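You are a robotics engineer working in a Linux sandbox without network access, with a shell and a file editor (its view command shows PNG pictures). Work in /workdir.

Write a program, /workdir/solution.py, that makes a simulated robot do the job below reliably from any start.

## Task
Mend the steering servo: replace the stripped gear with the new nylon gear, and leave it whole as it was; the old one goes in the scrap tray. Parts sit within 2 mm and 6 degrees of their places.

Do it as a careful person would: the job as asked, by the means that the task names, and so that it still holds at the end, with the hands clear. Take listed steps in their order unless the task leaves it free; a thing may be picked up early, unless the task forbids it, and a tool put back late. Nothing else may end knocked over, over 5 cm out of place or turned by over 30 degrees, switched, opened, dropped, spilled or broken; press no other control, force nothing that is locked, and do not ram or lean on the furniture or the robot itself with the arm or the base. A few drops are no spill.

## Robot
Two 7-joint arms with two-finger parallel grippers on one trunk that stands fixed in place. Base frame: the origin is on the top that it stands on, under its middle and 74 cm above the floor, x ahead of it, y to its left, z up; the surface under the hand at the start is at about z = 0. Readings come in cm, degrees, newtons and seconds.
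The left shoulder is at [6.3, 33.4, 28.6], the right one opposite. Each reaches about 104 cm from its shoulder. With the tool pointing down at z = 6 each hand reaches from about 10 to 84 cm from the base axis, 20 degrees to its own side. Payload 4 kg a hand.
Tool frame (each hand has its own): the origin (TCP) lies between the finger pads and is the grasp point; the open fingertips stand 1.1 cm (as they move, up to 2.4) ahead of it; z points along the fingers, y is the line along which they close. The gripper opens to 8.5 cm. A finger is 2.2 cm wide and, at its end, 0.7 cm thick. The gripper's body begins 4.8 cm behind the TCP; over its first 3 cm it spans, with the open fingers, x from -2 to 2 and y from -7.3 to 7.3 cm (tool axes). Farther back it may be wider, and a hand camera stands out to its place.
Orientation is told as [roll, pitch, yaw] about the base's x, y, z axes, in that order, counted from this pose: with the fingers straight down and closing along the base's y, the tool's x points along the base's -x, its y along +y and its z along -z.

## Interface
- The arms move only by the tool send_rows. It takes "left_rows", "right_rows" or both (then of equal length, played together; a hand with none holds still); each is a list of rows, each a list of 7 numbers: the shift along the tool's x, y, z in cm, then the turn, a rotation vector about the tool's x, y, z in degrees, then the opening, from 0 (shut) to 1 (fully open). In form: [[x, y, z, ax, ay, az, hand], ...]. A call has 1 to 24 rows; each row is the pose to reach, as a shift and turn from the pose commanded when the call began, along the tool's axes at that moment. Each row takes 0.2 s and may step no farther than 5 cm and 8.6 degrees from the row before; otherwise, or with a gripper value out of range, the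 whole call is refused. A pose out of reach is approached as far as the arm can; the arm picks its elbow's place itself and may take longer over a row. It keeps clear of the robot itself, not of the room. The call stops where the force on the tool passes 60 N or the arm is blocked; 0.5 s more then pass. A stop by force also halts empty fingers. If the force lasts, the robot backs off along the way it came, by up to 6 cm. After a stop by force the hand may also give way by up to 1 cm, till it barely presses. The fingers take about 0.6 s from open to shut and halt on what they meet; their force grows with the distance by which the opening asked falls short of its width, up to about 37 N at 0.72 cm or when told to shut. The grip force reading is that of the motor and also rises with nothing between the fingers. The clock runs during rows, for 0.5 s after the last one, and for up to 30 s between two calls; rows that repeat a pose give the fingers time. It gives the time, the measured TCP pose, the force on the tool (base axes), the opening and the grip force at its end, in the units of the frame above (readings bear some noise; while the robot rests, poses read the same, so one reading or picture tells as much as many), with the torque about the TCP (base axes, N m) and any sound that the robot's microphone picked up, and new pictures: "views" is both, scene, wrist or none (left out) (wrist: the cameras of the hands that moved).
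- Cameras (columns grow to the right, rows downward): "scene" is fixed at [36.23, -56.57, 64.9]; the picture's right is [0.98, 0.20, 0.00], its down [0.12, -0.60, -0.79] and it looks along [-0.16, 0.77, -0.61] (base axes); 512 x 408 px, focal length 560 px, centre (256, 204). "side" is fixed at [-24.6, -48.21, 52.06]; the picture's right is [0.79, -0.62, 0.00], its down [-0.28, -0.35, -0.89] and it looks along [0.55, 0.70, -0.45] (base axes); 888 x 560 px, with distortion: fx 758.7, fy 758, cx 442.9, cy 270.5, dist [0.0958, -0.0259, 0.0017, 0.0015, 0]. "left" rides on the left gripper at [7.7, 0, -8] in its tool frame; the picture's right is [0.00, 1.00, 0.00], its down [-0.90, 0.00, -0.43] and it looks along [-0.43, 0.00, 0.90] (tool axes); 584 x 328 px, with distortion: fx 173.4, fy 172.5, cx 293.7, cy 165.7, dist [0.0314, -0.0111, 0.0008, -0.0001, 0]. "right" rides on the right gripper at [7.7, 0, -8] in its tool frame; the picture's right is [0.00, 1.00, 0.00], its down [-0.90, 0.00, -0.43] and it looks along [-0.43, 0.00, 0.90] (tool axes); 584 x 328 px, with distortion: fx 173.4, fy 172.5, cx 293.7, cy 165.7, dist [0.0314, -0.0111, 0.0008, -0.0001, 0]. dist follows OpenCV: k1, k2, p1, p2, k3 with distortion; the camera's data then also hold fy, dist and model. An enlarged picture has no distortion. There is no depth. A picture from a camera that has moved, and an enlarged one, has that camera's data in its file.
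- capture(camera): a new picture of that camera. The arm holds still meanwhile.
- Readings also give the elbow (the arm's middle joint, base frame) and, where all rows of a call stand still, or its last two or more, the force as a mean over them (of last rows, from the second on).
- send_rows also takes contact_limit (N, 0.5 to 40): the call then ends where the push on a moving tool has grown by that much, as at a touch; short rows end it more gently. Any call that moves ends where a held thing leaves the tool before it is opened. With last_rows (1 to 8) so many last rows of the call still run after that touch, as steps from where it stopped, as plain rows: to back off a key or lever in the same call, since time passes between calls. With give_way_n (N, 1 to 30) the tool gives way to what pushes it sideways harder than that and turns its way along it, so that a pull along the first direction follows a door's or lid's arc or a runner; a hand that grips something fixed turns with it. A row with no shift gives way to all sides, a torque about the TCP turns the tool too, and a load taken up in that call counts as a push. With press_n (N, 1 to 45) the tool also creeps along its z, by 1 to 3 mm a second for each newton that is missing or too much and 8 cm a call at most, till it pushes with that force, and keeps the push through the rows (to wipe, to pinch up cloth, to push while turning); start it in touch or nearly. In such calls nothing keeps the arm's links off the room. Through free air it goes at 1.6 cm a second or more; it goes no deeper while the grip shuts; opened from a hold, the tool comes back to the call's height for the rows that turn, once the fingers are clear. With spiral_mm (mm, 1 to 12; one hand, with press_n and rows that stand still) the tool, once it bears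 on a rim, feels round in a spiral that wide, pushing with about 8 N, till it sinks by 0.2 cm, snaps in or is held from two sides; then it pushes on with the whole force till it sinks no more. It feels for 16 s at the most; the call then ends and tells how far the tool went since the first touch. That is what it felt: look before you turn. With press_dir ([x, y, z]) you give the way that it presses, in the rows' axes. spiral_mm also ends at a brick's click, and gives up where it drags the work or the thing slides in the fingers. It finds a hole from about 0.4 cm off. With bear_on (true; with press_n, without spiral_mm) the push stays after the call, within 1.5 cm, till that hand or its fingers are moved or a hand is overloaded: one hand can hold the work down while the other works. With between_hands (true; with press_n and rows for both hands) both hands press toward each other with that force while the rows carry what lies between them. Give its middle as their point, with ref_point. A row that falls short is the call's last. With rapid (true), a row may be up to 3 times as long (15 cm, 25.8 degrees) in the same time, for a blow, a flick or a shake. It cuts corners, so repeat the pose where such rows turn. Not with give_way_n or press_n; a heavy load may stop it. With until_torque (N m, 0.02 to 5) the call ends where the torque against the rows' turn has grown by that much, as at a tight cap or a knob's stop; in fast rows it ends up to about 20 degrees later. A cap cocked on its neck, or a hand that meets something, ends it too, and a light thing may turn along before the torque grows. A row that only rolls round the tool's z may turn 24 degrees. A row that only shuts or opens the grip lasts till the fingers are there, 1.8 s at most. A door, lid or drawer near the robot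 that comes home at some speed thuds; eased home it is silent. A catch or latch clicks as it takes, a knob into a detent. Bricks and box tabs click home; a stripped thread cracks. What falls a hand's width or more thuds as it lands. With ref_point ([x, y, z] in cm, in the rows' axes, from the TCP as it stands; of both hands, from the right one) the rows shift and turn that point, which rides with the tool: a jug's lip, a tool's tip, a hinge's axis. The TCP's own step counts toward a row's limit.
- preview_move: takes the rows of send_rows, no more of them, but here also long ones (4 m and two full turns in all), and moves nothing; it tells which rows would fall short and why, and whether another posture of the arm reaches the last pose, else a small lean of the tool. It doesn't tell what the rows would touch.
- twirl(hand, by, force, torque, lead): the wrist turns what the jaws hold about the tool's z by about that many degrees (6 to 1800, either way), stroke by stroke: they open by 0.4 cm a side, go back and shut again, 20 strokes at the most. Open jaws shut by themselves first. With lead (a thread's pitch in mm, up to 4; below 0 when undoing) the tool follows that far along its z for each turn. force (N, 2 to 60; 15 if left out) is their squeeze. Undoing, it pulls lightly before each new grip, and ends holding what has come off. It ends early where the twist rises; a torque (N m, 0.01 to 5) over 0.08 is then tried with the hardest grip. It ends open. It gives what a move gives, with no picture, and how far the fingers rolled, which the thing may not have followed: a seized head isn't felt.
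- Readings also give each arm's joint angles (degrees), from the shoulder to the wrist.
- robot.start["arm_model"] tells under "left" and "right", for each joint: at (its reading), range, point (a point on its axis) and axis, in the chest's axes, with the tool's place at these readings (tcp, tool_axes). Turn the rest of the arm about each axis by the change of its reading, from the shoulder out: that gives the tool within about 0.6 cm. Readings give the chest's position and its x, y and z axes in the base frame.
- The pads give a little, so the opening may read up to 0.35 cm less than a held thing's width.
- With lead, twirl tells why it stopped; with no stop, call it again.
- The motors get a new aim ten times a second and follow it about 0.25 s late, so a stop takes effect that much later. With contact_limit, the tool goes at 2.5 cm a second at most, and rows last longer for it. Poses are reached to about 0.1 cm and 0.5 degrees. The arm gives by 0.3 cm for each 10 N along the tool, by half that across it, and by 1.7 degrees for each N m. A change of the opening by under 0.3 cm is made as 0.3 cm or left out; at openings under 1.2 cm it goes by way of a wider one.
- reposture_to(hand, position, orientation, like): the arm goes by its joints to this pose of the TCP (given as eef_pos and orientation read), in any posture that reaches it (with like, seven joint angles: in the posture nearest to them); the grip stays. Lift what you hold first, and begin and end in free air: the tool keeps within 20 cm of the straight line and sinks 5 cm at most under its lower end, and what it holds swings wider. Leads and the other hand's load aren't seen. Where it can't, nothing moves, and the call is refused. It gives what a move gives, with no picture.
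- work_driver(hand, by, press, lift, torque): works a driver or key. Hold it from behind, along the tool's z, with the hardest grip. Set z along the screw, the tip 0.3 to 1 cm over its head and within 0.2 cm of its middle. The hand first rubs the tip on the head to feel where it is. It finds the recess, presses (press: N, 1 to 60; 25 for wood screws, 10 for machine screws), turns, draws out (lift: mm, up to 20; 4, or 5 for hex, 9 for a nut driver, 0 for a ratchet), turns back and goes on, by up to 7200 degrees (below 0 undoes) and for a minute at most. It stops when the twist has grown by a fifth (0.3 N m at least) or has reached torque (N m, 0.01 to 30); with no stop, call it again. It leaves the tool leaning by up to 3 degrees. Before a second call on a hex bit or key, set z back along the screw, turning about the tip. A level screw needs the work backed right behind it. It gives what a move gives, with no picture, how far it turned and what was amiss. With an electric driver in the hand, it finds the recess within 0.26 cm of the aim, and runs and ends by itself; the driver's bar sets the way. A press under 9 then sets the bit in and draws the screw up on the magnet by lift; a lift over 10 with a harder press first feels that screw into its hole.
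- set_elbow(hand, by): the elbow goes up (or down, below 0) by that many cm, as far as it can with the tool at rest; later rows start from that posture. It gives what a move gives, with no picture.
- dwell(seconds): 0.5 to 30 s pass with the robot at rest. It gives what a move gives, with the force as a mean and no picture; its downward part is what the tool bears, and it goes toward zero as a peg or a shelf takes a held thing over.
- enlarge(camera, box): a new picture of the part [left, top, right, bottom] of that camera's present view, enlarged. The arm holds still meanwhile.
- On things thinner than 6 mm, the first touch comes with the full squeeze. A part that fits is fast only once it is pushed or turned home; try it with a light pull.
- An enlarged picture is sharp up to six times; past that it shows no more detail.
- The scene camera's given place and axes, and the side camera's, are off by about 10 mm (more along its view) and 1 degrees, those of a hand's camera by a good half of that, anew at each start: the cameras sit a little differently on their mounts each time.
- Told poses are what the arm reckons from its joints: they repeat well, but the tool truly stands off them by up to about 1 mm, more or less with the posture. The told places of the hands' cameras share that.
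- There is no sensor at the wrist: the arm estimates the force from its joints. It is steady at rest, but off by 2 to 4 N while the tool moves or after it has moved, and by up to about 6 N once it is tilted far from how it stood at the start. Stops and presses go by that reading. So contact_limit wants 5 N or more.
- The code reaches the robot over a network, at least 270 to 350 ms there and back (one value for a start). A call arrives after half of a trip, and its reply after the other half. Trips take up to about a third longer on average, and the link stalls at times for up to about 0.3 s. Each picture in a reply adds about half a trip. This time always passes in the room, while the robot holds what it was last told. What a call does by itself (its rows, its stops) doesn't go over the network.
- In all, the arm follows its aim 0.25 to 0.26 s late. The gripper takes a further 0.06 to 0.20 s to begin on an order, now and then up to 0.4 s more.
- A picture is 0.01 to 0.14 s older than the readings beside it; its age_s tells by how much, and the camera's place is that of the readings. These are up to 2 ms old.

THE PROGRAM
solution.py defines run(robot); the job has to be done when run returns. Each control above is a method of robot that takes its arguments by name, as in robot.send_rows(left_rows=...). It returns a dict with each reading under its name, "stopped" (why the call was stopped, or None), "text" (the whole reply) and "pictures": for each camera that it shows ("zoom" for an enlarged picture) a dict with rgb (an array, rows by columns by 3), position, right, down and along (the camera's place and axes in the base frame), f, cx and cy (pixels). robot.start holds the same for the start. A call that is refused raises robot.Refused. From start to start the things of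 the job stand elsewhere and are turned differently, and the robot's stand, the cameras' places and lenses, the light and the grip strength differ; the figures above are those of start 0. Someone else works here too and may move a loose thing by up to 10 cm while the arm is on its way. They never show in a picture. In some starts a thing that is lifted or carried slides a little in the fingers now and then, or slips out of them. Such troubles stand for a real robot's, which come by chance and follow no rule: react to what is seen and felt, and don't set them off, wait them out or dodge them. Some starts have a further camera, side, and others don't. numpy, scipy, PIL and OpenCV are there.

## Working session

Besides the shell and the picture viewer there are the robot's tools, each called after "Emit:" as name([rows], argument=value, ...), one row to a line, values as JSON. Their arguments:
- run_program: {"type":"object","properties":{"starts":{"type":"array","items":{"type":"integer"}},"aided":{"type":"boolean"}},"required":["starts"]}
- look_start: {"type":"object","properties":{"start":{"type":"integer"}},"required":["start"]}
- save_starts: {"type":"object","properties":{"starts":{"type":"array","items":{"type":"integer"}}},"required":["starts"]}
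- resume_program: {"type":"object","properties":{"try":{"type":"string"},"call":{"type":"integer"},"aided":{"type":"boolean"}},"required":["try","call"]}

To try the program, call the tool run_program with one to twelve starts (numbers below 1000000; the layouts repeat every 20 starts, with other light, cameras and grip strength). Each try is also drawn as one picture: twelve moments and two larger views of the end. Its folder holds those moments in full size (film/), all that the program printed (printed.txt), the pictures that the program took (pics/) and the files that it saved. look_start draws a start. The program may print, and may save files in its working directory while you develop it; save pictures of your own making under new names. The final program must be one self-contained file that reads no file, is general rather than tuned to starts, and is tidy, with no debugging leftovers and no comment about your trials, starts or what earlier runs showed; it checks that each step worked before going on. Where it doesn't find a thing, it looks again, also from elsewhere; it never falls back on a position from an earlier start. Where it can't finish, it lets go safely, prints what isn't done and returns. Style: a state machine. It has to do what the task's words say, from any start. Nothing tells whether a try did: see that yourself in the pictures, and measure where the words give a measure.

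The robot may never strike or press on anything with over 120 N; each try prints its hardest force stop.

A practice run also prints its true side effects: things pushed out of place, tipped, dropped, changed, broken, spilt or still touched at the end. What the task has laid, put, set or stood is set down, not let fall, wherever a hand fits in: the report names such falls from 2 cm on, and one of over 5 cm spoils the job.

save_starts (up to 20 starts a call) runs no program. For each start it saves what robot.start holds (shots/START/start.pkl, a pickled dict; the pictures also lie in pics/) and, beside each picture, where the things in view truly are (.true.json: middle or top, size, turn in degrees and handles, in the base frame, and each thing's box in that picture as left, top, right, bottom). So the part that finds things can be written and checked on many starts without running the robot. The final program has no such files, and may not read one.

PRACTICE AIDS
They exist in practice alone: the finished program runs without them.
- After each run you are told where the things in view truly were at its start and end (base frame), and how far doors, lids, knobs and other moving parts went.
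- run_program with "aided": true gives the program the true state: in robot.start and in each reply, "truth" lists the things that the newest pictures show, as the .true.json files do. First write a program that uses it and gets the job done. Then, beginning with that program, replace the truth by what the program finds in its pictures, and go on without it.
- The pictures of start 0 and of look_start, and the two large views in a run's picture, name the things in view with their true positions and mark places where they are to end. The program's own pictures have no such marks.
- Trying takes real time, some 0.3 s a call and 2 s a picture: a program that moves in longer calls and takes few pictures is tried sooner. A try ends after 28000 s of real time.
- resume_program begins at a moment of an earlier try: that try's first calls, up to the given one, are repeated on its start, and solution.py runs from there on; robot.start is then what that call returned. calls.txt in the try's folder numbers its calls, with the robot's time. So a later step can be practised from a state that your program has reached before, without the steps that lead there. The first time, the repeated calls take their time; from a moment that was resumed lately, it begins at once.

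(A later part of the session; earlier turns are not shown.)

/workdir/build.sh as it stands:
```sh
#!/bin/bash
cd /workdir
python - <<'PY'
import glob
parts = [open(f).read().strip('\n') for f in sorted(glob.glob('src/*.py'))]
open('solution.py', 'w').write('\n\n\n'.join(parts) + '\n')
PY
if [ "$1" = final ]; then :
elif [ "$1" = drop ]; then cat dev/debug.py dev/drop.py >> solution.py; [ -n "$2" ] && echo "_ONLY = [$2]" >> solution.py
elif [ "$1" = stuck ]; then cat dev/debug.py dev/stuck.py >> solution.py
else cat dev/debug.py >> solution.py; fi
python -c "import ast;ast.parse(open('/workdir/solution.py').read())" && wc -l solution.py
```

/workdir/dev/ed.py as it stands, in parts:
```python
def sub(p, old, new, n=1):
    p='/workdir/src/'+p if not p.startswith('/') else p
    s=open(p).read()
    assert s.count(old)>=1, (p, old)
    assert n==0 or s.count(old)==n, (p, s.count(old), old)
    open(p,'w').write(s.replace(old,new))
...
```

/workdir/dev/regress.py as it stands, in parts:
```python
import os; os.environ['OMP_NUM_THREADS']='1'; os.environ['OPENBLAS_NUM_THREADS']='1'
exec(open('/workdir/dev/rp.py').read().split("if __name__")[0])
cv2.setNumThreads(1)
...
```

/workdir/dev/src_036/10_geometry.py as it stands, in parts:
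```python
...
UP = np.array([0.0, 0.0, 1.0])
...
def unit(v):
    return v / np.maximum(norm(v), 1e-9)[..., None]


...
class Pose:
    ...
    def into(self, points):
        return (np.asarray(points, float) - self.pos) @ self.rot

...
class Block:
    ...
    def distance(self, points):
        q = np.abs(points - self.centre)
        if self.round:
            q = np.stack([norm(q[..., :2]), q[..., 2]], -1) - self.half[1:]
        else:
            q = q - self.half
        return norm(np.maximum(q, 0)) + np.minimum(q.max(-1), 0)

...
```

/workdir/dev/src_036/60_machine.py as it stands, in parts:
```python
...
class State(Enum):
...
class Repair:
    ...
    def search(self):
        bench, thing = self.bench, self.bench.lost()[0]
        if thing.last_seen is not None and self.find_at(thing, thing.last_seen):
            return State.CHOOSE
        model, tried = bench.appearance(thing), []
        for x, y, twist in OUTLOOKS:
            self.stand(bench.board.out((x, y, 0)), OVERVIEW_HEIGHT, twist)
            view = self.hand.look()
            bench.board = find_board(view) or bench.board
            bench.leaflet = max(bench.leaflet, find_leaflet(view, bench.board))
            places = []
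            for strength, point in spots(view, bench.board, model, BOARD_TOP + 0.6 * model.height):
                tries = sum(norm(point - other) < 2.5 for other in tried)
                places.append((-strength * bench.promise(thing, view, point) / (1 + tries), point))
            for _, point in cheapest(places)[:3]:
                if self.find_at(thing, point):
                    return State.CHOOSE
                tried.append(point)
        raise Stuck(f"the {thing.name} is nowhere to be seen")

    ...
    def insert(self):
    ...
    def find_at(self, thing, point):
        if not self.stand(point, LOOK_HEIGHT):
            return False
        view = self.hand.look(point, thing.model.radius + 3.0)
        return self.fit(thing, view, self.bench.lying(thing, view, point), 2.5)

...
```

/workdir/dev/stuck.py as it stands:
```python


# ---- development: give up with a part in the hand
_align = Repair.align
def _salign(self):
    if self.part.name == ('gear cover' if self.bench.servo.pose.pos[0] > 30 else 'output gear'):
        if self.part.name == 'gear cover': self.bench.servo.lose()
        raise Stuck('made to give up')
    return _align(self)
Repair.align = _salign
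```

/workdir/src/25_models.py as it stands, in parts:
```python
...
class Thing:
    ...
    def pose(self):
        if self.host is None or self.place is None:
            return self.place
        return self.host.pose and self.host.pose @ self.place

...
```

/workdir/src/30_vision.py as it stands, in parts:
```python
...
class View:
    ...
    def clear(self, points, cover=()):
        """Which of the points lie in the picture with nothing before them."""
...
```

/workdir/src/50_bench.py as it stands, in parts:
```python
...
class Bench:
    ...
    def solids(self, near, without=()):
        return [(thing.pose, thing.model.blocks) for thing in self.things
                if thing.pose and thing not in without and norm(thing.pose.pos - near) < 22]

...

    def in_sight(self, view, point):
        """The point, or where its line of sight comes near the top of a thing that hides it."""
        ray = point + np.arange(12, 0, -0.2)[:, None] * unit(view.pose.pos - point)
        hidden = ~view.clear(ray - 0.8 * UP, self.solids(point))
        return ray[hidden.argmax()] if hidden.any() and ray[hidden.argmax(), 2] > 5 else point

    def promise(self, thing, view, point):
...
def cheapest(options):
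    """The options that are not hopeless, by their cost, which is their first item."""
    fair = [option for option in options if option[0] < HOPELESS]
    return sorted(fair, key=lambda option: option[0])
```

```bash
cd /workdir && cat src/00_head.py src/30_vision.py
```

```text
"""Mend the steering servo: swap its stripped gear for the nylon one and close it again.

Every thing is found by fitting the edges of its model to pictures from a hand camera.
A state machine then moves one part at a time, and looks after each move to see that
the part is where it should be.  Lengths are in cm, angles in degrees, forces in N.
"""

from copy import copy
from dataclasses import dataclass
from enum import Enum, auto
from itertools import product

import cv2
import numpy as np
from scipy.optimize import least_squares, linprog
from scipy.spatial.transform import Rotation

# ---------------------------------------------------------------------------
# Vision
# ---------------------------------------------------------------------------

SURE_FIT = 0.42             # the share of a model's edges that must show in a picture
DOUBTFUL_FIT = 0.24         # and the share that is worth a closer look
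PINNED = 6                  # so many edge samples must hold a fit in every direction
FAINT_EDGE = 0.07
WARMTH = vec(1, -1, 0)      # of a tint: its redness less its blueness
FLAT = (0.003, 0.03)        # the slack in height and lean of a thing that stands flat
PROPPED = (0.1, 1.0)        # of one that rests on an edge
FREE = (0.4, 6.0)           # and of one that may lie anyhow
FINE_STAGES = (0.1, 0.03), (0.06, 0.02), (0.04, 0.015), (0.04, 0.015)


class View:
    """An undistorted picture with its camera's pose and what blocks its sight."""

    def __init__(self, picture, mount=Pose(), cover=()):
        u, _, vt = np.linalg.svd(np.stack([picture[k] for k in ("right", "down", "along")], 1))
        self.told = Pose(picture["position"], u @ vt)
        self.pose = self.told @ mount
        self.rgb = picture["rgb"]
        self.f = picture["f"]
        self.centre = vec(picture["cx"], picture["cy"]) - 0.5
        self.size = vec(*self.rgb.shape[1::-1])
        self.cover = cover
        self.gradient_cache = {}

    def project(self, points, pose=None):
        q = (pose or self.pose).into(points)
        return self.centre + self.f * q[..., :2] / np.maximum(q[..., 2:], 0.1)

    def contains(self, points):
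        pixels = self.project(points)
        return ((pixels > 3) & (pixels < self.size - 4)).all(-1)

    def ray(self, pixels):
        q = (np.asarray(pixels, float) - self.centre) / self.f
        return np.concatenate([q, np.ones_like(q[..., :1])], -1) @ self.pose.rot.T

    def ground(self, pixels, z):
        ray = self.ray(pixels)
        return self.pose.pos + ray * ((z - self.pose.pos[2]) / ray[..., 2:])

    def slid(self, pose, point, z):
        """The pose moved along the line of sight through the point, till its foot is at z."""
        return pose.shifted(self.ground(self.project(point), point[2] + z - pose.pos[2]) - point)

    def scale(self, point):
        """Pixels for each cm at the point."""
        return self.f / max(self.pose.into(point)[2], 1.0)

    def normals(self, points, directions):
        pixels = self.project(points)
        along = unit(self.project(points + 0.01 * directions) - pixels)
        return pixels, along[:, ::-1] * vec(1, -1)

    def gradients(self, blur):
        """Colour gradients along the columns and the rows, scaled to a step's height."""
        blur = round(max(blur, 0.9) * 4) / 4
        if blur not in self.gradient_cache:
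            image = blurred(np.log(self.rgb.astype(np.float32) + 40), blur)
            self.gradient_cache[blur] = [
                cv2.Scharr(image, -1, dx, 1 - dx, scale=2.5 * (blur + 0.4) / 32) for dx in (1, 0)]
        return self.gradient_cache[blur]

    def edge_field(self, blur):
        """Edge directions as doubled angles, of length near 1 on any clear edge."""
        gx, gy = self.gradients(blur)
        xx, yy, xy = (gx * gx).sum(2), (gy * gy).sum(2), (gx * gy).sum(2)
        energy = xx + yy
        level = energy + 0.5 * blurred(energy, 2.5 * blur) + FAINT_EDGE ** 2
        return np.dstack([(xx - yy) / level, 2 * xy / level])

    def clear(self, points, cover=()):
        """Which of the points lie in the picture with nothing before them."""
        clear = self.contains(points)
        for frame, blocks in (*cover, *self.cover):
            near, far = frame.into(points), frame.into(self.pose.pos)
            for block in blocks:
                clear &= ~block.hides(near, far)
        return clear

    def shows(self, points, cover=()):
        """The same for a grid of points."""
        return self.clear(points.reshape(-1, 3), cover).reshape(points.shape[:2])

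    def yellow_outline(self):
        """The view with nothing in it but the filled outline of its largest yellow patch."""
        tints = tint(blurred(self.rgb, 1.0))
        yellow = tints[..., 1] + 1.5 * np.maximum(tints[..., 0], 0) < -0.45
        patches, _ = cv2.findContours(np.uint8(yellow), cv2.RETR_EXTERNAL, cv2.CHAIN_APPROX_SIMPLE)
        view = copy(self)
        view.rgb, view.gradient_cache = np.full_like(self.rgb, 100), {}
        for hull in sorted(map(cv2.convexHull, patches), key=cv2.contourArea)[-1:]:
            cv2.fillConvexPoly(view.rgb, hull, (200, 200, 200))
        return view

    def colours(self, points):
        """The tints at a grid of points."""
        pixels = self.project(points).astype(np.float32)
        return tint(cv2.remap(self.rgb, pixels, None, cv2.INTER_LINEAR))


def blurred(image, sigma):
    return cv2.GaussianBlur(image, (0, 0), sigma)


def tint(rgb):
    """Redness, blueness and brightness; a change of the light only adds to these."""
    red, green, blue = np.moveaxis(np.log(np.asarray(rgb, float) + 10), -1, 0)
    return np.stack([red - green, blue - green, (red + green + blue) / 3], -1)


def likeness(tints, colour):
    wanted = tint(colour)
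    spread = 0.12 + 0.25 * norm(wanted[:2])
    return np.exp(-0.5 * norm((tints - wanted) / vec(spread, spread, 0.5)) ** 2)


def bluish(tints):
    return (tints[..., 0] < -0.05) & (tints[..., 1] > 0.04) & (tints[..., 1] < 0.42)


def doubled(normals):
    return np.stack([normals[:, 0] ** 2 - normals[:, 1] ** 2, 2 * normals[:, 0] * normals[:, 1]], 1)


def pinning(normals):
    """How many of the edge samples hold a fit in its weakest direction."""
    return np.linalg.eigvalsh(normals.T @ normals)[0]


def scan(shape, view, guesses, radius, grain, cover=()):
    """Slides each guessed pose over the picture; gives (score, pose), best first."""
    scale = view.scale(guesses[0].pos)
    stride = max(1, int(grain * scale))
    steps = int(radius * scale / stride) + 1
    field = view.edge_field(grain * scale)[::stride, ::stride]
    field = np.pad(field, ((steps, steps + 1), (steps, steps + 1), (0, 0)))
    windows = np.lib.stride_tricks.sliding_window_view(field, (2 * steps + 1,) * 2, (0, 1))
    results = []
    for guess in guesses:
        points, directions = shape.seen(guess, view, cover)
        pixels, normals = view.normals(guess.out(points), directions @ guess.rot.T)
        if pinning(normals) < PINNED:
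            continue
        column, row = np.round(pixels / stride).astype(int).T
        scores = np.tensordot(doubled(normals).astype(np.float32), windows[row, column], 2)
        best = np.unravel_index(scores.argmax(), scores.shape)
        middle = guess.out(points.mean(0))
        moved = view.ground(view.project(middle) + stride * (vec(*best[::-1]) - steps), middle[2])
        results.append((scores[best] / np.sqrt(len(points) + 10), guess.shifted(moved - middle)))
    return sorted(results, key=lambda result: -result[0])


class Match:
    """For each visible sample of a shape, the edge found nearest to it in a view."""

    def __init__(self, shape, pose, view, reach, blur, cover=()):
        self.view = view
        points, directions = shape.seen(pose, view, cover)
        self.points, self.visible = points, len(points)
        self.normals = self.pixels = np.zeros((0, 2))
        if not len(points):
            return
        pixels, normals = view.normals(pose.out(points), directions @ pose.rot.T)
        scale = view.scale(pose.pos)
        reach = max(reach * scale, 1.5)
        offsets = np.linspace(-reach - 1, reach + 1, 2 * int(min(reach, 12)) + 7)
        probes = (pixels[:, None] + offsets[:, None] * normals[:, None]).astype(np.float32)
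        gx, gy = (cv2.remap(gradient, probes, None, cv2.INTER_LINEAR)
                  for gradient in view.gradients(blur * scale))
        nx, ny = normals[:, 0, None, None], normals[:, 1, None, None]
        across, along = norm(gx * nx + gy * ny), norm(gx * ny - gy * nx)
        before, peak, after = across[:, :-2], across[:, 1:-1], across[:, 2:]
        good = (peak > before) & (peak >= after) & (peak > FAINT_EDGE)
        good &= along[:, 1:-1] < 0.6 * peak
        merit = good * peak ** 0.5 * np.exp(-(offsets[1:-1] / reach) ** 2)
        rows = np.flatnonzero(good.any(1))
        best = merit.argmax(1)[rows]
        a, b, c = before[rows, best], peak[rows, best], after[rows, best]
        shift = offsets[1 + best] + (offsets[1] - offsets[0]) * (a - c) / (2 * (a - 2 * b + c))
        self.points, self.normals = points[rows], normals[rows]
        self.pixels = pixels[rows] + shift[:, None] * self.normals

    def errors(self, pose, camera=None):
        offsets = self.view.project(pose.out(self.points), camera) - self.pixels
        return (offsets * self.normals).sum(1)


@dataclass
class Fit:
    pose: Pose = None
    fitting: int = 0        # so many of the visible edge samples lie on an edge in the picture
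    visible: int = 0
    pinning: float = 0.0

    @property
    def share(self):
        return self.fitting / (self.visible + 10)

    @property
    def evidence(self):
        """The samples that speak for the fit, less those that speak against it."""
        return 2 * self.fitting - self.visible

    @property
    def merit(self):
        return self.fitting * self.share * min(self.pinning / (2 * PINNED), 1)


def refine(shape, view, pose, slack, stages, cover=()):
    """Pulls the shape's edges onto those in the view.

    slack is how far the height (cm) and the lean (degrees) may stray from the guess;
    each stage is the reach of the edge search and the blur, both in cm.
    """
    weight = 1 / vec(5, 5, slack[0], slack[1], slack[1], 20)
    change = np.zeros(6)
    for reach, blur in stages:
        match = Match(shape, nudged(pose, change), view, reach, blur, cover)
        spread = max(0.3 * reach * view.scale(pose.pos), 0.5)

        def errors(x):
            return match.errors(nudged(pose, x)) / spread

        for _ in range(4):
            error = errors(change)
            slope = np.stack([(errors(change + d) - error) / 1e-3 for d in 1e-3 * np.eye(6)], 1)
            trust = 0.15 / (1 + error ** 2) ** 2
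            change -= np.linalg.solve(slope.T @ (trust[:, None] * slope) + np.diag(weight ** 2),
                                      slope.T @ (trust * error) + weight ** 2 * change)
    normals = match.normals[np.abs(errors(change)) < 2]
    return Fit(nudged(pose, change), len(normals), match.visible, pinning(normals))


def best_fit(model, view, guesses, radius, slack, cover):
    """The best fit of the model near one of the guessed poses."""
    grain, fits = model.grain, [Fit()]
    stages = (4 * grain, grain), (2 * grain, grain), (0.15, 0.08)
    ranked = [pose for _, pose in scan(model.outline, view, guesses, radius, grain, cover)]
    found = ranked[:3] + [pose for pose in ranked[3:] if pose.tilt < 1][:1]
    for pose in ranked[3:]:
        if len(found) < 7 and all(pose.angle_to(other) > 15 for other in found):
            found.append(pose)
    found = [refine(model.outline, view, pose, slack, stages, cover).pose for pose in found]
    spins = np.unique(np.linspace(-0.5, 0.5, 21) * model.period * model.round)
    for pose in found + guesses * (len(guesses) == 1):
        spun = [pose.spun(spin) for spin in spins]
        for _, start in scan(model.detail, view, spun, max(0.35, 3 * grain), 0.03, cover)[:1]:
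            fits.append(refine(model.detail, view, start, slack, FINE_STAGES, cover))
    best = max(fits, key=lambda fit: fit.merit)
    for _ in range(2):
        if slack == FREE and DOUBTFUL_FIT < best.share < (0.55 if model.round else 0.65):
            best = max([best, *jostled(model, view, best.pose, cover)], key=lambda fit: fit.merit)
    return best


def jostled(model, view, pose, cover):
    """Fits from poses that lean a little differently."""
    leans = range(-6, 7, 3) if model.round else range(-24, 25, 6)
    near = [pose.swung(pose.rot @ change, pose.out(model.middle))
            for change in product(leans, leans, range(-4, 5, 2))]
    ranked = scan(model.detail, view, near, 3 * model.grain, model.grain / 3, cover)
    return [refine(model.detail, view, start, FREE, FINE_STAGES, cover) for _, start in ranked[:6]]


def locate(model, view, guesses, radius, slack, cover=()):
    """The best fit near the guesses, unless a pose that looks much like it is clearly better."""
    fit = best_fit(model, view, guesses, radius, slack, cover)
    for pose in model.lookalikes(fit.pose, view.pose.pos) if fit.pose else ():
        other = best_fit(model, view, [pose], 1.0, slack, cover)
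        if other.share > fit.share and other.evidence > fit.evidence + 16:
            fit = other
    return fit


def tumbled(model, view, point, cover):
    """Likely poses of a thing that has fallen onto another, where the view shows the point."""
    guesses = [Pose(view.ground(view.project(point), height) - rot @ model.middle, rot)
               for height in (3.5, 6.0, 8.5) for rot in Rotation.random(800, 0).as_matrix()]
    stages = [(share * model.radius, 0.05 * model.radius) for share in (0.28, 0.16, 0.08, 0.04)]
    fits = [refine(model.outline, view, pose, (1.5, 15.0), stages, cover)
            for _, pose in scan(model.outline, view, guesses, 2.5, 0.07 * model.radius, cover)[:40]]
    return [fit.pose for fit in sorted(fits, key=lambda fit: -fit.merit)[:8]]


def sight(model, view, pose, cover):
    """The (match, pose) of an upright thing for a camera that may be well off, or None."""
    middle = pose.out(model.middle)
    guesses = [view.slid(pose, middle, BOARD_TOP + rise) for rise in (0, -0.8, 0.8)]
    fit = locate(model, view, guesses, 2.0, (1.0, 1.5), cover)
    if fit.share > SURE_FIT:
        return Match(model.detail, fit.pose, view, 0.05, 0.015, cover), fit.pose
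    return None


def solve_mount(sightings):
    """From (match, pose) pairs of one upright thing: the camera's mount, the thing, the misfit."""
    first = sightings[0][1]

    def unpack(x):
        pose = Pose.of((first.pos[0] + x[6], first.pos[1] + x[7], BOARD_TOP), first.yaw + x[8])
        return nudged(Pose(), x[:6]), pose, x[9:].reshape(-1, 3)

    def errors(x):
        camera, pose, strays = unpack(x)
        misses = [match.errors(pose.shifted(stray), match.view.told @ camera) / 3
                  for (match, _), stray in zip(sightings, strays)]
        return np.concatenate([*misses, x[:6], strays.ravel() / 0.03])

    camera, pose, strays = unpack(least_squares(errors, np.zeros(9 + 3 * len(sightings))).x)
    return camera, pose, norm(strays).max()


def grid(xs, ys, z):
    x, y = np.meshgrid(xs, ys)
    return np.dstack([x, y, np.full(x.shape, z)])


def find_board(view):
    """The board's frame: on the table, x along the board and y away from the robot."""
    step = 0.4
    points = grid(np.arange(-10, 75, step), np.arange(-45, 55, step), BOARD_TOP)
    blue = bluish(view.colours(points)).astype(np.uint8)
    count, labels = cv2.connectedComponents(cv2.morphologyEx(blue, cv2.MORPH_OPEN, np.ones((5, 5))))
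    edges = Shape().box(BOARD_HALF, 0, BOARD_TOP, 0.0, step=1.0, foot=False)
    for label in range(1, count):
        region = points[labels == label][:, :2].astype(np.float32)
        centre, size, angle = cv2.minAreaRect(region)
        if size[0] < size[1]:
            size, angle = size[::-1], angle + 90
        filled = len(region) * step ** 2 > 0.5 * np.prod(2 * BOARD_HALF)
        if filled and np.abs(size - 2 * BOARD_HALF).max() < 3:
            stages = (1.5, 0.3), (0.8, 0.2), (0.5, 0.0)
            fit = refine(edges, view, Pose.of((*centre, 0), angle), (1.0, FLAT[1]), stages)
            if fit.share > 0.55:
                board = Pose.of(at_height(fit.pose.pos, 0), fit.pose.yaw)
                return board.spun(180 * (board.into(vec(0, 0, 0))[1] > 0))
    return None


def find_leaflet(view, board):
    """The y and the slope of the leaflet's foot, where the bare wood behind the board ends."""
    step, first = 0.2, BOARD_HALF[1] + 0.7
    along = np.arange(-24.0, 25.0)
    points = board.out(grid(along, np.arange(first, 24, step), 0.0))
    wood = view.colours(points) @ WARMTH > 0.4
    ends = view.shows(points).all(0) & ~wood[-5:].any(0)
    x, y = along[ends], first + step * wood.sum(0)[ends]
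    if len(x) >= 15:
        line = least_squares(lambda p: p[0] + p[1] * x - y, (np.median(y), 0),
                             loss="cauchy", f_scale=0.3)
        if (np.abs(line.fun) < 0.5).sum() >= 15:
            return tuple(line.x)
    return first, 0.0


def spots(view, board, model, height):
    """Places on and round the board that have the model's colour and size: (strength, point)."""
    step = 0.25
    points = board.out(grid(np.arange(-36, 36, step), np.arange(-28, 20, step), height))
    tints = view.colours(points)
    clear = view.shows(points)
    plain = clear & bluish(tints)
    if plain.sum() < 100:
        return []
    tints += tint(BOARD_COLOUR) - np.median(tints[plain], 0)
    like = likeness(tints, model.colour) * clear
    size = model.radius / step
    strength = blurred(like, 0.5 * size) - blurred(like, 1.3 * size)
    peaks = (strength > 0.03) & (strength == cv2.dilate(strength, np.ones((int(2 * size),) * 2)))
    return list(zip(strength[peaks], points[peaks]))
```

```bash
cd /workdir && cat src/40_hand.py src/25_models.py
```

```text
# ---------------------------------------------------------------------------
# The hands.  A hand's frame is that of its tool, turned so that z points up.
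# ---------------------------------------------------------------------------

FULL_OPENING = 8.5
JAW_PLAY = 1.1      # the fingers go round a part so much wider than it
SQUEEZE = 1.0       # and are told to close so much narrower
WRIST_HEIGHT = 31.0
ARM_SPAN = 70.0     # how far from the shoulder the wrist gets with ease
TRAVEL_HEIGHT = 14.0
TOUCH = 6.0


class Setback(Exception):
    """A step did not work as meant; the job goes on from what is known now."""


class Shortfall(Setback):
    """A hand did not get where it was sent."""


def fingertip(opening):
    """How far the fingertips stand ahead of the TCP."""
    return np.sqrt(32.7 - (opening / 2 - 0.6) ** 2) - 3.3


def finger_blocks(opening):
    tip, half = -fingertip(opening), opening / 2
    blocks = [Block((2.2, 7.0), 4.8, 9.0)]
    for side in (1, -1):
        blocks += [Block((1.1, 0.37), tip, tip + 3.8, (0, side * (half + 0.35))),
                   Block((0.8, 0.45), tip + 0.8, tip + 3.8, (0, side * (half + 1.15))),
                   Block((1.5, 1.8), tip + 3.8, 4.8, (0, side * (half + 1.9)))]
    return blocks


def hand_points(*openings):
    """Points on the fingers at these openings, on the camera and on the wrist."""
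    blocks = [Block((2.2, 2.5), 6.5, 11.0, (-7.7, 0)), Block(5.0, 9.0, WRIST_HEIGHT)]
    for opening in openings:
        blocks += finger_blocks(opening)
    return np.vstack([block.corners() for block in blocks])


class Hand:
    def __init__(self, robot, side):
        self.robot, self.side = robot, side
        self.reading = robot.start
        joints = robot.start["arm_model"][side]["point"]
        self.shoulder = vec(*robot.start["chest position"]) + joints[1]
        self.lens = View(robot.start["pictures"][side])
        self.camera = self.pose.inverse() @ self.lens.told
        self.mount = Pose()
        self.calibrated = False
        self.aim = self.pose
        self.asked = FULL_OPENING
        self.barred = []        # poses that the hand could not get to
        self.sounds = ""

    def read(self, name):
        return np.array(self.reading[f"{self.side}_{name}"], float)

    @property
    def pose(self):
        rotation = Rotation.from_euler("xyz", self.read("orientation"), degrees=True)
        return Pose(self.read("eef_pos"), rotation.as_matrix())

    @property
    def opening(self):
        return float(self.read("grip_width"))

    @property
    def load(self):
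        return -self.read("contact_force")[2]

    def twist(self, pose):
        """How far the wrist is rolled from the middle of its range."""
        return wrap(pose.yaw - bearing(pose.pos - self.shoulder) + 180)

    @property
    def roll(self):
        """The present twist, which may be more than half a turn."""
        joint = self.read("joint angles")[6] * (1 if self.side == "right" else -1)
        return joint + wrap(self.twist(self.aim) - joint)

    def strain(self, pose):
        """A cost that grows toward the ends of the arm's reach."""
        span = norm(pose.out(WRIST_HEIGHT * UP) - self.shoulder)
        return (0.7 * max(29 - span, 0, span - ARM_SPAN) + max(abs(self.twist(pose)) - 125, 0) / 8
                + pose.tilt / 10 + (max(pose.tilt - 20, 0) / 15) ** 2)

    def lifted(self, pose, height):
        """The pose at that height; high over the bench, it is drawn in to stay within reach."""
        pose = Pose(at_height(pose.pos, max(pose.pos[2], height)), pose.rot)
        arm = pose.out(WRIST_HEIGHT * UP) - self.shoulder
        excess = norm(arm[:2]) - np.sqrt(max((ARM_SPAN + 1.5) ** 2 - arm[2] ** 2, 0))
        inward = max(excess, 0) if height > TRAVEL_HEIGHT + 1 else 0
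        return pose.shifted(-inward * heading(bearing(arm)))

    def route(self, goal, step, turn_step=8.0):
        """Poses on the way to the goal that swing round the shoulder and spare the wrist."""
        twists = [self.roll, self.twist(goal)]
        if abs(twists[1] - twists[0]) > 345:
            twists[1] = twists[0] + wrap(twists[1] - twists[0])
        ends = [vec(norm((pose.pos - self.shoulder)[:2]), bearing(pose.pos - self.shoulder),
                    pose.pos[2], twist, *pose.lean)
                for pose, twist in zip((self.aim, goal), twists)]
        change = ends[1] - ends[0]
        arc = np.radians(change[1]) * max(ends[0][0], ends[1][0])
        turning = abs(change[1] + change[3]) + norm(change[4:])
        count = int(max(norm(vec(change[0], arc, change[2])) / step, turning / turn_step)) + 1
        return [Pose.of(at_height(self.shoulder + radius * heading(azimuth), z),
                        azimuth + twist - 180, lean)
                for radius, azimuth, z, twist, *lean in np.linspace(*ends, count + 1)[1:]]

    def rows(self, poses):
        rows, turned = [], vec(0, 0, 0)
        for step in (self.aim.inverse() @ pose for pose in poses):
            short = turn_vector(step.rot)
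            turned = min(short, short - 360 * unit(short), key=lambda way: norm(way - turned))
            rows.append([*POINTING_DOWN @ step.pos, *POINTING_DOWN @ turned,
                         self.asked / FULL_OPENING])
        return {f"{self.side}_rows": np.array(rows).tolist()}

    def reaches(self, goal, height):
        """Whether the arm can get to the goal by way of that height."""
        if not all(differ(goal, pose, 1.5, 12.0) for pose in self.barred):
            return False
        rows = self.rows([*self.route(self.lifted(goal, height), 12.0, 40.0), goal])
        if "every row is in reach" in self.robot.preview_move(**rows)["text"]:
            return True
        self.barred.append(goal)
        return False

    def send(self, poses, **options):
        """Plays the poses; says whether the call ran to its end."""
        for first in range(0, len(poses), 20):
            chunk = poses[first:first + 20]
            self.reading = self.robot.send_rows(**self.rows(chunk), **options)
            lines = self.reading["text"].splitlines()
            self.sounds += "".join(line for line in lines if "heard" in line)
            self.aim = chunk[-1]
            if self.reading["stopped"] or norm(self.pose.pos - self.aim.pos) > 1.5:
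                self.aim = self.pose
                if "left the tool" in (self.reading["stopped"] or ""):
                    raise Setback(f"something slipped out of the {self.side} hand")
                return False
        return True

    def move(self, goal, step=3.0):
        """Goes through free air to the goal."""
        for _ in range(2):
            if not self.send([*self.route(goal, step), goal]):
                break
            miss = np.r_[self.pose.pos - goal.pos, turn_vector(self.pose.rot @ goal.rot.T)]
            if norm(miss[:3]) < 0.3 and norm(miss[3:]) < 1.5:
                self.aim = nudged(goal, 0.3 * miss)
                return
            self.aim = self.pose
        self.barred.append(goal)
        raise Shortfall(f"the {self.side} hand did not get where it was sent")

    def rise(self, height, step=3.0):
        if self.aim.pos[2] < height - 0.3:
            self.move(self.lifted(self.aim, height), step)

    def travel(self, goal):
        """Goes to the goal, crossing the bench at the height of the higher end."""
        self.rise(goal.pos[2])
        if goal.pos[2] < self.aim.pos[2] - 0.3:
            self.move(self.lifted(goal, self.aim.pos[2]))
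        self.move(goal)

    def sink(self, depth, step, limit=TOUCH):
        """Goes straight down by that much, or till it touches; says whether it touched."""
        start, count = self.aim, int(depth / step) + 1
        poses = [start.shifted(-drop * UP) for drop in np.linspace(0, depth, count + 1)[1:]]
        if self.send(poses, contact_limit=limit):
            return False
        self.aim = Pose(at_height(start.pos, self.pose.pos[2]), start.rot)
        return True

    def press(self, force, slide=(0, 0, 0), **options):
        """Pushes down with that force, and may slide sideways; the push stays till it eases off."""
        shares = np.minimum(np.arange(1, 9) / 5, 1)
        self.send([self.aim.shifted(share * vec(*slide)) for share in shares], press_n=force,
                  press_dir=(POINTING_DOWN @ -self.aim.rot[2]).tolist(), **options)

    def ease_off(self):
        self.press(2)
        self.aim = Pose(self.pose.pos, self.aim.rot)

    def jaws(self, opening):
        opening = float(np.clip(opening, 0, FULL_OPENING))
        if abs(opening - self.asked) > 0.05:
            self.asked = opening
            self.send([self.aim])

    def look(self, point=None, radius=None):
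        """An enlarged picture of what lies within the radius of the point, or the whole view."""
        middle, half = self.lens.size / 2, self.lens.size / 2
        if point is not None:
            camera = self.pose @ self.camera @ self.mount
            distance = norm(point - camera.pos)
            depth = max(camera.into(point)[2], 1.0)
            half = half * np.clip(self.lens.f * radius * distance / depth ** 2 / half[1], 1 / 6, 1)
            middle = np.clip(self.lens.project(point, camera), half, self.lens.size - half)
        box = np.round([*middle - half, *middle + half]).astype(int).tolist()
        picture = self.robot.enlarge(camera=self.side, box=box)["pictures"]["zoom"]
        return View(picture, self.mount, [(self.pose, finger_blocks(self.opening))])


# ---------------------------------------------------------------------------
# The things of the job.  Each model has its origin at its foot, with z up.
# ---------------------------------------------------------------------------

BOARD_TOP = 1.1
BOARD_HALF = vec(22.0, 9.5)
BOARD_COLOUR = (99, 130, 158)
PIN_SPACING = 1.7
DECK = 4.4
BRASS_GEAR = vec(-PIN_SPACING, 0, DECK + 0.2)
PEG_SHOULDER = 0.5
PEG_ENTRY = 1.0
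TRAY_FLOOR = 0.4
TRAY_RIM = vec(4.11, 3.36, 0)
TIPPED = 8.0                # a part that leans more than this is not upright


@dataclass
class Model:
    plain: Shape        # the edges that look the same however a round thing is spun
    outline: Shape      # these and smooth stand-ins for the teeth, for the coarse search
    detail: Shape       # all edges
    colour: tuple
    period: float = 360.0       # the spin after which it looks the same
    tilts: tuple = (0,)         # the tilts at which it can be set down

    def __post_init__(self):
        self.blocks = self.plain.blocks
        self.corners = np.vstack([block.corners() for block in self.blocks])
        self.core = np.vstack([(3 * block.corners() + block.centre) / 4 for block in self.blocks])
        self.hull = np.vstack([self.corners, self.detail.samples[:, :3]])
        self.radius = norm(self.corners[:, :2]).max()
        self.height = self.corners[:, 2].max()
        self.middle = self.height / 2 * UP
        self.round = self.period < 90
        self.grain = max(0.09, 0.04 * self.radius)      # of the coarse search

    def bottom(self, pose):
        return pose.out(self.hull)[:, 2].min()

    def lying(self, rot, place):
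        """The pose in which the thing, so turned, lies with its middle over the place."""
        pose = Pose(place - rot @ self.middle, rot)
        return pose.shifted((place[2] - self.bottom(pose)) * UP)

    def lookalikes(self, pose, eye):
        """Poses that could be taken for this one: end for end, turned over or leaning back."""
        waist = pose.out(max(self.blocks, key=lambda block: block.half[0]).centre)
        axes = [pose.axis] if self.period == 360 else []
        if pose.tilt > TIPPED and 180 in self.tilts:
            axes += [pose.rot[:, 0], unit(eye - waist) if self.round else pose.rot[:, 1]]
        return [pose.swung(180 * axis, waist) for axis in axes]

    def footprint(self, pose):
        """An upright frame under the thing's middle, and how far it extends along its axes."""
        foot = at_height(pose.out(self.middle), self.bottom(pose))
        frame = Pose.of(foot, bearing(pose.rot[:, 0]))
        return frame, np.abs(frame.into(pose.out(self.corners))[:, :2]).max(0)


@dataclass
class Grip:
    height: float       # the place on the thing's axis
    width: float
    depth: float        # how far the fingertips reach past that place
    spin: float = 0.0   # of the line along which the fingers close, from the thing's y
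    floor: float = 0.2  # how far the fingertips stay above the thing's lowest point


@dataclass
class Handling:
    seat: np.ndarray    # its foot's place in the servo
    entry: float        # how far above that it comes free
    grip: Grip
    spare: Grip = None  # for when it lies so that the usual grip is not to be had
    pitch: float = 360.0    # it fits its seat at spins this far apart
    alike: float = 360.0    # and is as it was at spins this far apart
    snaps: bool = False


def wheel(shape, low, high, centre=(0, 0), phase=0.0):
    for z, facing in ((high, 1), (low, -1)):
        shape.teeth(36, 1.15, 1.258, z, facing, (0.27, 0.18), phase, centre)
    return shape


def pinion(shape, z, centre=(0, 0), phase=0.0):
    return shape.teeth(12, 0.388, 0.494, z, 1, (0.28, 0.23), phase, centre)


def gear_model(colour):
    low, high, top = 0.467, 0.943, 1.6
    plain = Shape(Block(0.33, 0.02, low), Block(1.14, low, high), Block(0.4, high, top))
    plain.ridges(72, 1.25, low, high).ring(0.165, top, count=20)
    plain.ring(0.35, 0, facing=-1, count=20).ring(0.165, 0, facing=-1, count=20)
    outline = plain.plus().ring(1.2, high).ring(1.22, low, facing=-1).ring(0.44, top, count=20)
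    detail = pinion(wheel(plain.plus(), low, high), top, phase=-2.5)
    return Model(plain, outline, detail, colour, 30.0, (0, 34, 66, 138, 180))


def output_gear_model():
    low, high, collar, top = 1.03, 1.53, 2.32, 3.25
    plain = Shape(Block(0.33, 0.02, top - 0.02), Block(1.14, low, high), Block(0.45, high, collar))
    plain.ridges(72, 1.25, low, high)
    plain.rod(0.35, 0.1, 0.9).rod(0.467, 1.65, 2.25).rod(0.379, 2.5, 3.1)
    plain.ring(0.35, 0, facing=-1, count=24).ring(0.17, 0, facing=-1, count=16)
    plain.ring(0.379, top - 0.097, count=24).ring(0.292, top, count=20)
    outline = plain.plus().ring(1.2, high).ring(1.22, low, facing=-1)
    detail = wheel(plain.plus(), low, high)
    return Model(plain, outline, detail, (170, 165, 160), 10.0, (0, 57, 115, 180))


def horn_model():
    low, top = 0.835, 1.25
    plain = Shape(Block(0.6, 0.02, low), Block(1.27, low, top))
    plain.ring(1.293, top).ring(1.293, low, facing=-1)
    plain.ring(0.64, 0, facing=-1, count=24).ring(0.39, 0, facing=-1, count=20)
    detail = plain.plus()
    for angle in range(0, 360, 45):
        detail.ring(0.115, top, 0.954 * heading(angle)[:2], count=8)
    return Model(plain, plain, detail, (48, 81, 148), 45.0, (0, 50, 78, 180))


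def cover_model():
    top = 2.47
    shape = Shape(Block((3.92, 1.66), 0.02, top - 0.06))
    shape.box((4.01, 1.752), 0.07, top, 0.16).ring(0.52, top, (1.9, 0), count=24)
    hollow = vec(3.72, 1.46, 0)
    for angle in range(0, 360, 90):
        out, along = heading(angle), heading(angle + 90.0)
        shape.line(hollow * (out - along), hollow * (out + along), -UP, -UP)
    return Model(shape, shape, shape, (168, 55, 52), 360.0, (0, 90, 180))


def servo_model():
    plate, clamp, brass = 1.0, 2.145, BRASS_GEAR[:2]
    plain = Shape(Block((5.7, 3.5), 0, plate - 0.05), Block((3.95, 1.7), 0, 4.1, (-0.2, 0)),
                  Block((3.7, 1.5), 0, DECK, (-0.2, 0)), Block(1.14, DECK, 4.72, brass),
                  Block(0.42, DECK, 5.3, brass), Block((3.15, 2.6), 0, clamp - 0.05))
    plain.box((5.8, 3.6), 0, plate, 0.15, foot=False)
    for side in (1, -1):
        plain.box((3.215, 0.43), plate, clamp, 0.05, (0, 2.215 * side), foot=False)
        plain.line((1.71 + 0.59 * side, -3.5, plate), (1.71, -2.7, plate), UP, UP, step=0.12)
        for end in (1, -1):
            plain.ring(0.31, 2.28, (2.4 * end, 2.2 * side), count=12)
    outline = plain.plus().ring(1.2, 4.736, brass)
    teeth = pinion(wheel(Shape(), DECK, 4.736, brass, 3.8), 5.325, brass, 11.4)
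    teeth.teeth(9, 0.222, 0.32, 4.83, 1, (0.28, 0.23), 14.9, (-3.268, 0))
    teeth.samples = teeth.samples[::3]
    return Model(plain, outline, plain.plus(teeth), (70, 70, 70))


def peg_model():
    shape = Shape(Block(0.98, 0, PEG_SHOULDER - 0.02), Block(0.13, 0, PEG_SHOULDER + PEG_ENTRY))
    shape.ring(1.02, PEG_SHOULDER).ring(1.05, 0, facing=-1).rod(0.145, 0.7, 1.3)
    return Model(shape, shape, shape, (202, 164, 116), 0.0)


def tray_model():
    top = 2.6
    shape = Shape(Block((3.7, 2.95), 0.1, TRAY_FLOOR - 0.05))
    for angle in range(0, 360, 90):
        out, along = heading(angle), heading(angle + 90.0)
        middle, reach = TRAY_RIM * out, (TRAY_RIM - 0.5) * along
        wall = np.abs(0.12 * out + (TRAY_RIM - 0.15) * along)
        shape.blocks.append(Block(wall[:2], 1.2, top - 0.1, middle[:2]))
        for inset, z, face, radius in ((0.0, top - 0.16, UP, 0.16), (0.19, 0.2, -UP, 0.2)):
            centre = middle - inset * out + z * UP
            shape.line(centre - reach, centre + reach, face, out - 0.13 * UP, radius)
    return Model(shape, shape, shape, (236, 200, 53), 180.0)


class Thing:
    """Something on the bench, with what it sits on and where; without a place it is lost."""

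    def __init__(self, name, model, handling=None):
        self.name, self.model, self.handling = name, model, handling
        self.home = handling and Pose(handling.seat)
        self.host = self.place = self.last_seen = None

    @property
    def pose(self):
        if self.host is None or self.place is None:
            return self.place
        return self.host.pose and self.host.pose @ self.place

    @property
    def middle(self):
        return self.pose.out(self.model.middle)

    def clear_opening(self, width):
        """The opening at which fingers that grip the thing at that width are clear of it."""
        return min(max(width, self.handling.grip.width) + JAW_PLAY, FULL_OPENING)

    def steadied(self, pose):
        """The pose, spun back by whole teeth toward the last one if the part lies face down."""
        if not self.pose or pose.tilt < 45:
            return pose
        spin = (self.pose.inverse() @ pose).yaw
        return pose.spun(wrap(spin, self.handling.pitch) - spin)

    def lose(self):
        self.last_seen = self.middle if self.pose else self.last_seen
        self.host = self.place = None

    def put(self, pose, host=None):
        self.host = host
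        self.place = host.pose.inverse() @ pose if host else pose
```

```bash
cd /workdir && python - <<'E'
import sys
sys.path.insert(0,'/workdir/dev')
from ed import *
sub('60_machine.py', """            for _, point in cheapest(places)[:3]:
                if self.find_at(thing, point):
                    return State.CHOOSE
""", """            for _, point in cheapest(places)[:3]:
                if self.find_at(thing, bench.in_sight(view, point)):
                    return State.CHOOSE
""")
E
cat dev/drop.py; cat dev/debug.py | head -80; cat dev/regress.py; ls runs | tail -15
```

```text
# ---- development: let one part fall on its way, to practise the recovery
_CASES = [('servo horn', None), ('output gear', 'peg'), ('nylon gear', 'servo'), ('gear cover', None), ('output gear', 'servo'), ('stripped gear', 'scrap tray'), ('servo horn', 'servo'), ('gear cover', 'servo')]
_DROPPED = []
_carry = Repair.carry
def _dcarry(self):
    rng = np.random.default_rng(int(self.robot.start['pictures']['scene']['rgb'].sum()))
    case = _CASES[rng.integers(len(_CASES))] if _ONLY is None else _CASES[_ONLY[rng.integers(len(_ONLY))]]
    if not _DROPPED and case == (self.part.name, self.host and self.host.name):
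        _DROPPED.append(1); hand = self.hand
        goal = self.set_pose(); R = hand.route(Pose(at_height(goal.pos, TRAVEL_HEIGHT), goal.rot), 3.0)
        k = max(1, int(len(R) * rng.uniform(0.15, 0.85))); rows = hand.rows(R[:k + 2][:20])
        for r in rows[hand.side + '_rows'][k - 1:]: r[6] += 1.8 / 8.5
        hand.reading = self.robot.send_rows(**rows); hand.aim = R[:k + 2][:20][-1]
        hand.send([hand.aim] * 3)
        print('DROP', case)
    return _carry(self)
Repair.carry = _dcarry
_ONLY = None


# ---- development hooks (not part of the final program)
import time as _time, pickle as _pickle
np.set_printoptions(precision=2, suppress=True, linewidth=200)
_N = [0]; _J = [None]; _WATCH = ('repair board', 'scrap tray')
def _p(pose): return 'None' if pose is None else '%s yaw %.1f tilt %.1f' % (pose.pos, pose.yaw, pose.tilt)
def _draw(model, pose, view, cover, text):
    im = view.rgb.copy()
    if pose is not None:
        p, d = model.detail.seen(pose, view, cover); idx = list(map(tuple, p)); m = Match(model.detail, pose, view, 0.04, 0.015, cover)
        ok = set(map(tuple, m.points[np.abs(m.errors(pose)) < 1.2])) if len(m.points) else set()
        if len(p):
            px, n = view.normals(pose.out(p), d @ pose.rot.T)
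            for q, nn, i in zip(px, n, idx):
                t = vec(nn[1], -nn[0]) * 1.2
                cv2.line(im, tuple(((q - t) * 16).astype(int)), tuple(((q + t) * 16).astype(int)), (0, 255, 0) if i in ok else (255, 0, 255), 1, cv2.LINE_AA, 4)
    cv2.putText(im, text, (4, 320), 0, 0.5, (255, 255, 0), 1)
    return im
_locate = locate
def locate(model, view, guesses, radius, slack, cover=()):
    t = _time.process_time(); fit = _locate(model, view, guesses, radius, slack, cover); share, pose = fit.share, fit.pose; _N[0] += 1
    print('      L%03d n=%d share %.2f %s (%.1fs)' % (_N[0], len(guesses), share, _p(pose), _time.process_time() - t))
    cv2.imwrite('L%03d.jpg' % _N[0], _draw(model, pose, view, cover, '%.2f' % share)[..., ::-1])
    pl = lambda p: (p.pos, p.rot)
    bl = lambda c: [(pl(f), [(b.round, b.half, b.centre) for b in bs]) for f, bs in c]
    b = _J[0].bench
    _pickle.dump(dict(rgb=cv2.imencode('.png', view.rgb)[1], f=view.f, centre=view.centre, pose=pl(view.pose), told=pl(view.told), vcover=bl(view.cover), guesses=[pl(g) for g in guesses], radius=radius, slack=slack, cover=bl(cover), share=share, result=pose and pl(pose),
                      name=next((t.name for t in b.things if t.model is model), 'servo'), seated=[p.name for p in b.seated()], held=_J[0].part.name if _J[0].part and _J[0].part.host is _J[0].hand else None), open('L%03d.pkl' % _N[0], 'wb'))
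    return fit
_solve = solve_mount
def solve_mount(s):
    r = _solve(s); print('      mount', r[0].pos, turn_vector(r[0].rot), _p(r[1]), 'misfit %.3f' % r[2]); return r
_send = Hand.send
def _dsend(self, poses, **o):
    r = _send(self, poses, **o); t = self.reading['text']
    extra = [l for l in t.split('\n') if not l.startswith(('t:', 'left_', 'right_', 'chest')) and 'joints allow' not in l and 'stops so far' not in l]
    F = self.read('contact_force')
    if extra or o or norm(F) > 5 or not r:
        print('      send', o or '', 'at', self.pose.pos, 'err', self.pose.pos - poses[-1].pos, 'F', F, 'w', self.opening, extra or '')
    return r
Hand.send = _dsend
_reaches = Hand.reaches
def _dreach(self, goal, h):
    n = len(self.barred); r = _reaches(self, goal, h)
    if len(self.barred) > n: print('      unreachable', _p(goal))
    return r
Hand.reaches = _dreach
def _wrap_state(name):
    f = getattr(Repair, name)
    def g(self):
        _J[0] = self; t = _time.process_time()
        if name != 'choose': print('%6.1f %s %s %s -> %s' % (self.hand.reading['t'], name.upper(), self.hand.side, self.bench.lost()[0].name if name == 'search' else self.part and self.part.name, self.host and self.host.name))
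        if 'truth' in self.robot.start and name in ('recover', 'abandon'):
            print('      TRUE', *['%s %s %s %s;' % (x['name'], x['centre'], x.get('yaw'), x.get('tilt')) for x in self.robot.capture(camera='scene')['truth'] if 'centre' in x and x['name'] not in _WATCH])
        r = f(self)
        if name == 'search': print('      leaflet', vec(*self.bench.leaflet))
        if name == 'survey': print('      board', _p(self.bench.board), 'rest', _p(self.other.pose))
        if name == 'plan' and self.way: print('      grasp', _p(self.grasp_pose()), 'berth', _p(self.berth_pose()), 'goal', _p(self.berth_pose() @ self.way.grasp), 'lift', self.way.lift, '(%.1fs)' % (_time.process_time() - t))
        return r
    setattr(Repair, name, g)
for _s in State:
    if _s is not State.DONE: _wrap_state(_s.name.lower())
_fit = Repair.fit
def _dfit(self, thing, view, guesses, radius):
    r = _fit(self, thing, view, guesses, radius)
    if r and thing.host: print('         %s in %s: %s' % (thing.name, getattr(thing.host, 'name', 'hand'), _p(thing.place)), thing.place.lean if thing.host is self.hand else '')
    return r
Repair.fit = _dfit
_LOG = open('log.txt', 'w'); _stdprint = print
def print(*a):
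    _stdprint(*a, file=_LOG, flush=True)
    if not str(a[0]).startswith(' ') and not str(a[0])[0].isdigit(): _stdprint(*a)
import os; os.environ['OMP_NUM_THREADS']='1'; os.environ['OPENBLAS_NUM_THREADS']='1'
exec(open('/workdir/dev/rp.py').read().split("if __name__")[0])
cv2.setNumThreads(1)
from multiprocessing import Pool
def one(fn):
    d=load(fn)
    if d['name'] in ('scrap tray','peg'): return None
    f=locate(d['model'],d['view'],d['guesses'],d['radius'],d['slack'],d['cover']); r=d['result']
    m=d['thing'].model.middle
    dd=9 if f.pose is None or r is None else norm(f.pose.out(m)-r.out(m)); da=99 if dd==9 else np.degrees(np.arccos(min(1,f.pose.axis@r.axis)))
    return dict(fn=fn,name=d['name'],held=d['held']==d['name'],n=len(d['guesses']),was=d['share'],now=f.share,dd=dd,da=da,p=_p(f.pose),q=_p(r))
files=[f for p in sys.argv[1:] for f in sorted(glob.glob('/workdir/runs/%s*/L*.pkl'%p))]
R=[r for r in Pool(os.cpu_count()).map(one,files,8) if r]
json.dump(R,open('/tmp/regress.json','w'))
for key in sorted({(r['name'],r['held']) for r in R}):
    S=[r for r in R if (r['name'],r['held'])==key and r['was']>0.42]
    if S: print(key,len(S),'was %.2f now %.2f min %.2f'%(np.mean([r['was'] for r in S]),np.mean([r['now'] for r in S]),min(r['now'] for r in S)),'dd50 %.3f dd95 %.3f'%tuple(np.percentile([r['dd'] for r in S],[50,95])))
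for r in R:
    if (r['was']>0.42)!=(r['now']>0.42) or r['was']>0.42 and (r['dd']>0.25 or r['da']>3): print(r['fn'][14:-4],r['name'],'H'*r['held'],r['n'],'%.2f -> %.2f'%(r['was'],r['now']),'dd %.2f da %.1f'%(r['dd'],r['da']),r['p'])
033_start2
033_start4
034_start2
035_start140
035_start141
035_start142
035_start143
035_start144
035_start145
035_start146
035_start148
035_start149
035_start150
035_start151
035_start152
```

```bash
cd /workdir && python - <<'E'
import sys
sys.path.insert(0,'/workdir/dev')
from ed import *
sub('50_bench.py', '''    def in_sight(self, view, point):
        """The point, or where its line of sight comes near the top of a thing that hides it."""
        ray = point + np.arange(12, 0, -0.2)[:, None] * unit(view.pose.pos - point)
        hidden = ~view.clear(ray - 0.8 * UP, self.solids(point))
        return ray[hidden.argmax()] if hidden.any() and ray[hidden.argmax(), 2] > 5 else point
''', '''    def in_sight(self, thing, view, point):
        """The point; for a part, where its line of sight meets the top of a tall thing, if any."""
        ray = point + np.arange(12, 0, -0.2)[:, None] * unit(view.pose.pos - point)
        near = [block.distance(frame.into(ray)) < 0.8
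                for frame, blocks in self.solids(point) for block in blocks]
        hits = ray[np.any(near, 0) & (ray[:, 2] > 5)]
        return hits[0] if len(hits) and thing in self.parts else point
''')
sub('60_machine.py', "bench.in_sight(view, point)", "bench.in_sight(thing, view, point)")
E
awk 'length>100' src/*.py; ./build.sh && nproc && time python dev/regress.py 031_start14
```

```text
2064 solution.py
2
('gear cover', False) 37 was 0.86 now 0.86 min 0.79 dd50 0.000 dd95 0.000
('gear cover', True) 30 was 0.83 now 0.83 min 0.72 dd50 0.000 dd95 0.000
('nylon gear', False) 24 was 0.87 now 0.87 min 0.71 dd50 0.000 dd95 0.000
('nylon gear', True) 19 was 0.79 now 0.79 min 0.73 dd50 0.000 dd95 0.000
('output gear', False) 47 was 0.75 now 0.78 min 0.56 dd50 0.000 dd95 0.609
('output gear', True) 38 was 0.74 now 0.74 min 0.59 dd50 0.000 dd95 0.000
('servo', False) 182 was 0.74 now 0.74 min 0.54 dd50 0.000 dd95 0.000
('servo horn', False) 37 was 0.91 now 0.91 min 0.86 dd50 0.000 dd95 0.000
('servo horn', True) 31 was 0.87 now 0.87 min 0.82 dd50 0.000 dd95 0.000
('stripped gear', False) 25 was 0.65 now 0.65 min 0.56 dd50 0.000 dd95 0.000
('stripped gear', True) 14 was 0.70 now 0.70 min 0.64 dd50 0.000 dd95 0.000
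031_start147/L034 output gear  47 0.44 -> 0.58 dd 0.61 da 179.8 [29.13  4.43  2.79] yaw 132.9 tilt 114.7
031_start147/L054 output gear  1 0.61 -> 0.75 dd 0.61 da 179.5 [29.14  4.38  2.72] yaw 132.8 tilt 114.4
031_start147/L055 output gear  1 0.61 -> 0.83 dd 0.68 da 179.6 [29.11  4.36  2.72] yaw 132.3 tilt 114.7
031_start147/L056 output gear  1 0.56 -> 0.69 dd 0.58 da 179.5 [29.13  4.4   2.72] yaw 132.8 tilt 114.4
031_start147/L057 output gear  1 0.61 -> 0.80 dd 0.61 da 179.4 [29.12  4.42  2.75] yaw 132.7 tilt 114.4
031_start147/L058 output gear  1 0.47 -> 0.63 dd 0.59 da 179.7 [29.15  4.41  2.79] yaw 133.0 tilt 114.4
031_start147/L059 output gear  1 0.51 -> 0.75 dd 0.61 da 179.6 [29.12  4.4   2.75] yaw 132.3 tilt 114.5
031_start147/L060 output gear  1 0.41 -> 0.55 dd 0.11 da 174.0 [29.08  4.37  2.87] yaw -12.7 tilt 114.3
real	1m32.790s
user	2m57.367s
sys	0m3.995s
```

```bash
cd /workdir && cp -r src dev/src_037 && ./build.sh drop
```

```text
2084 solution.py
```

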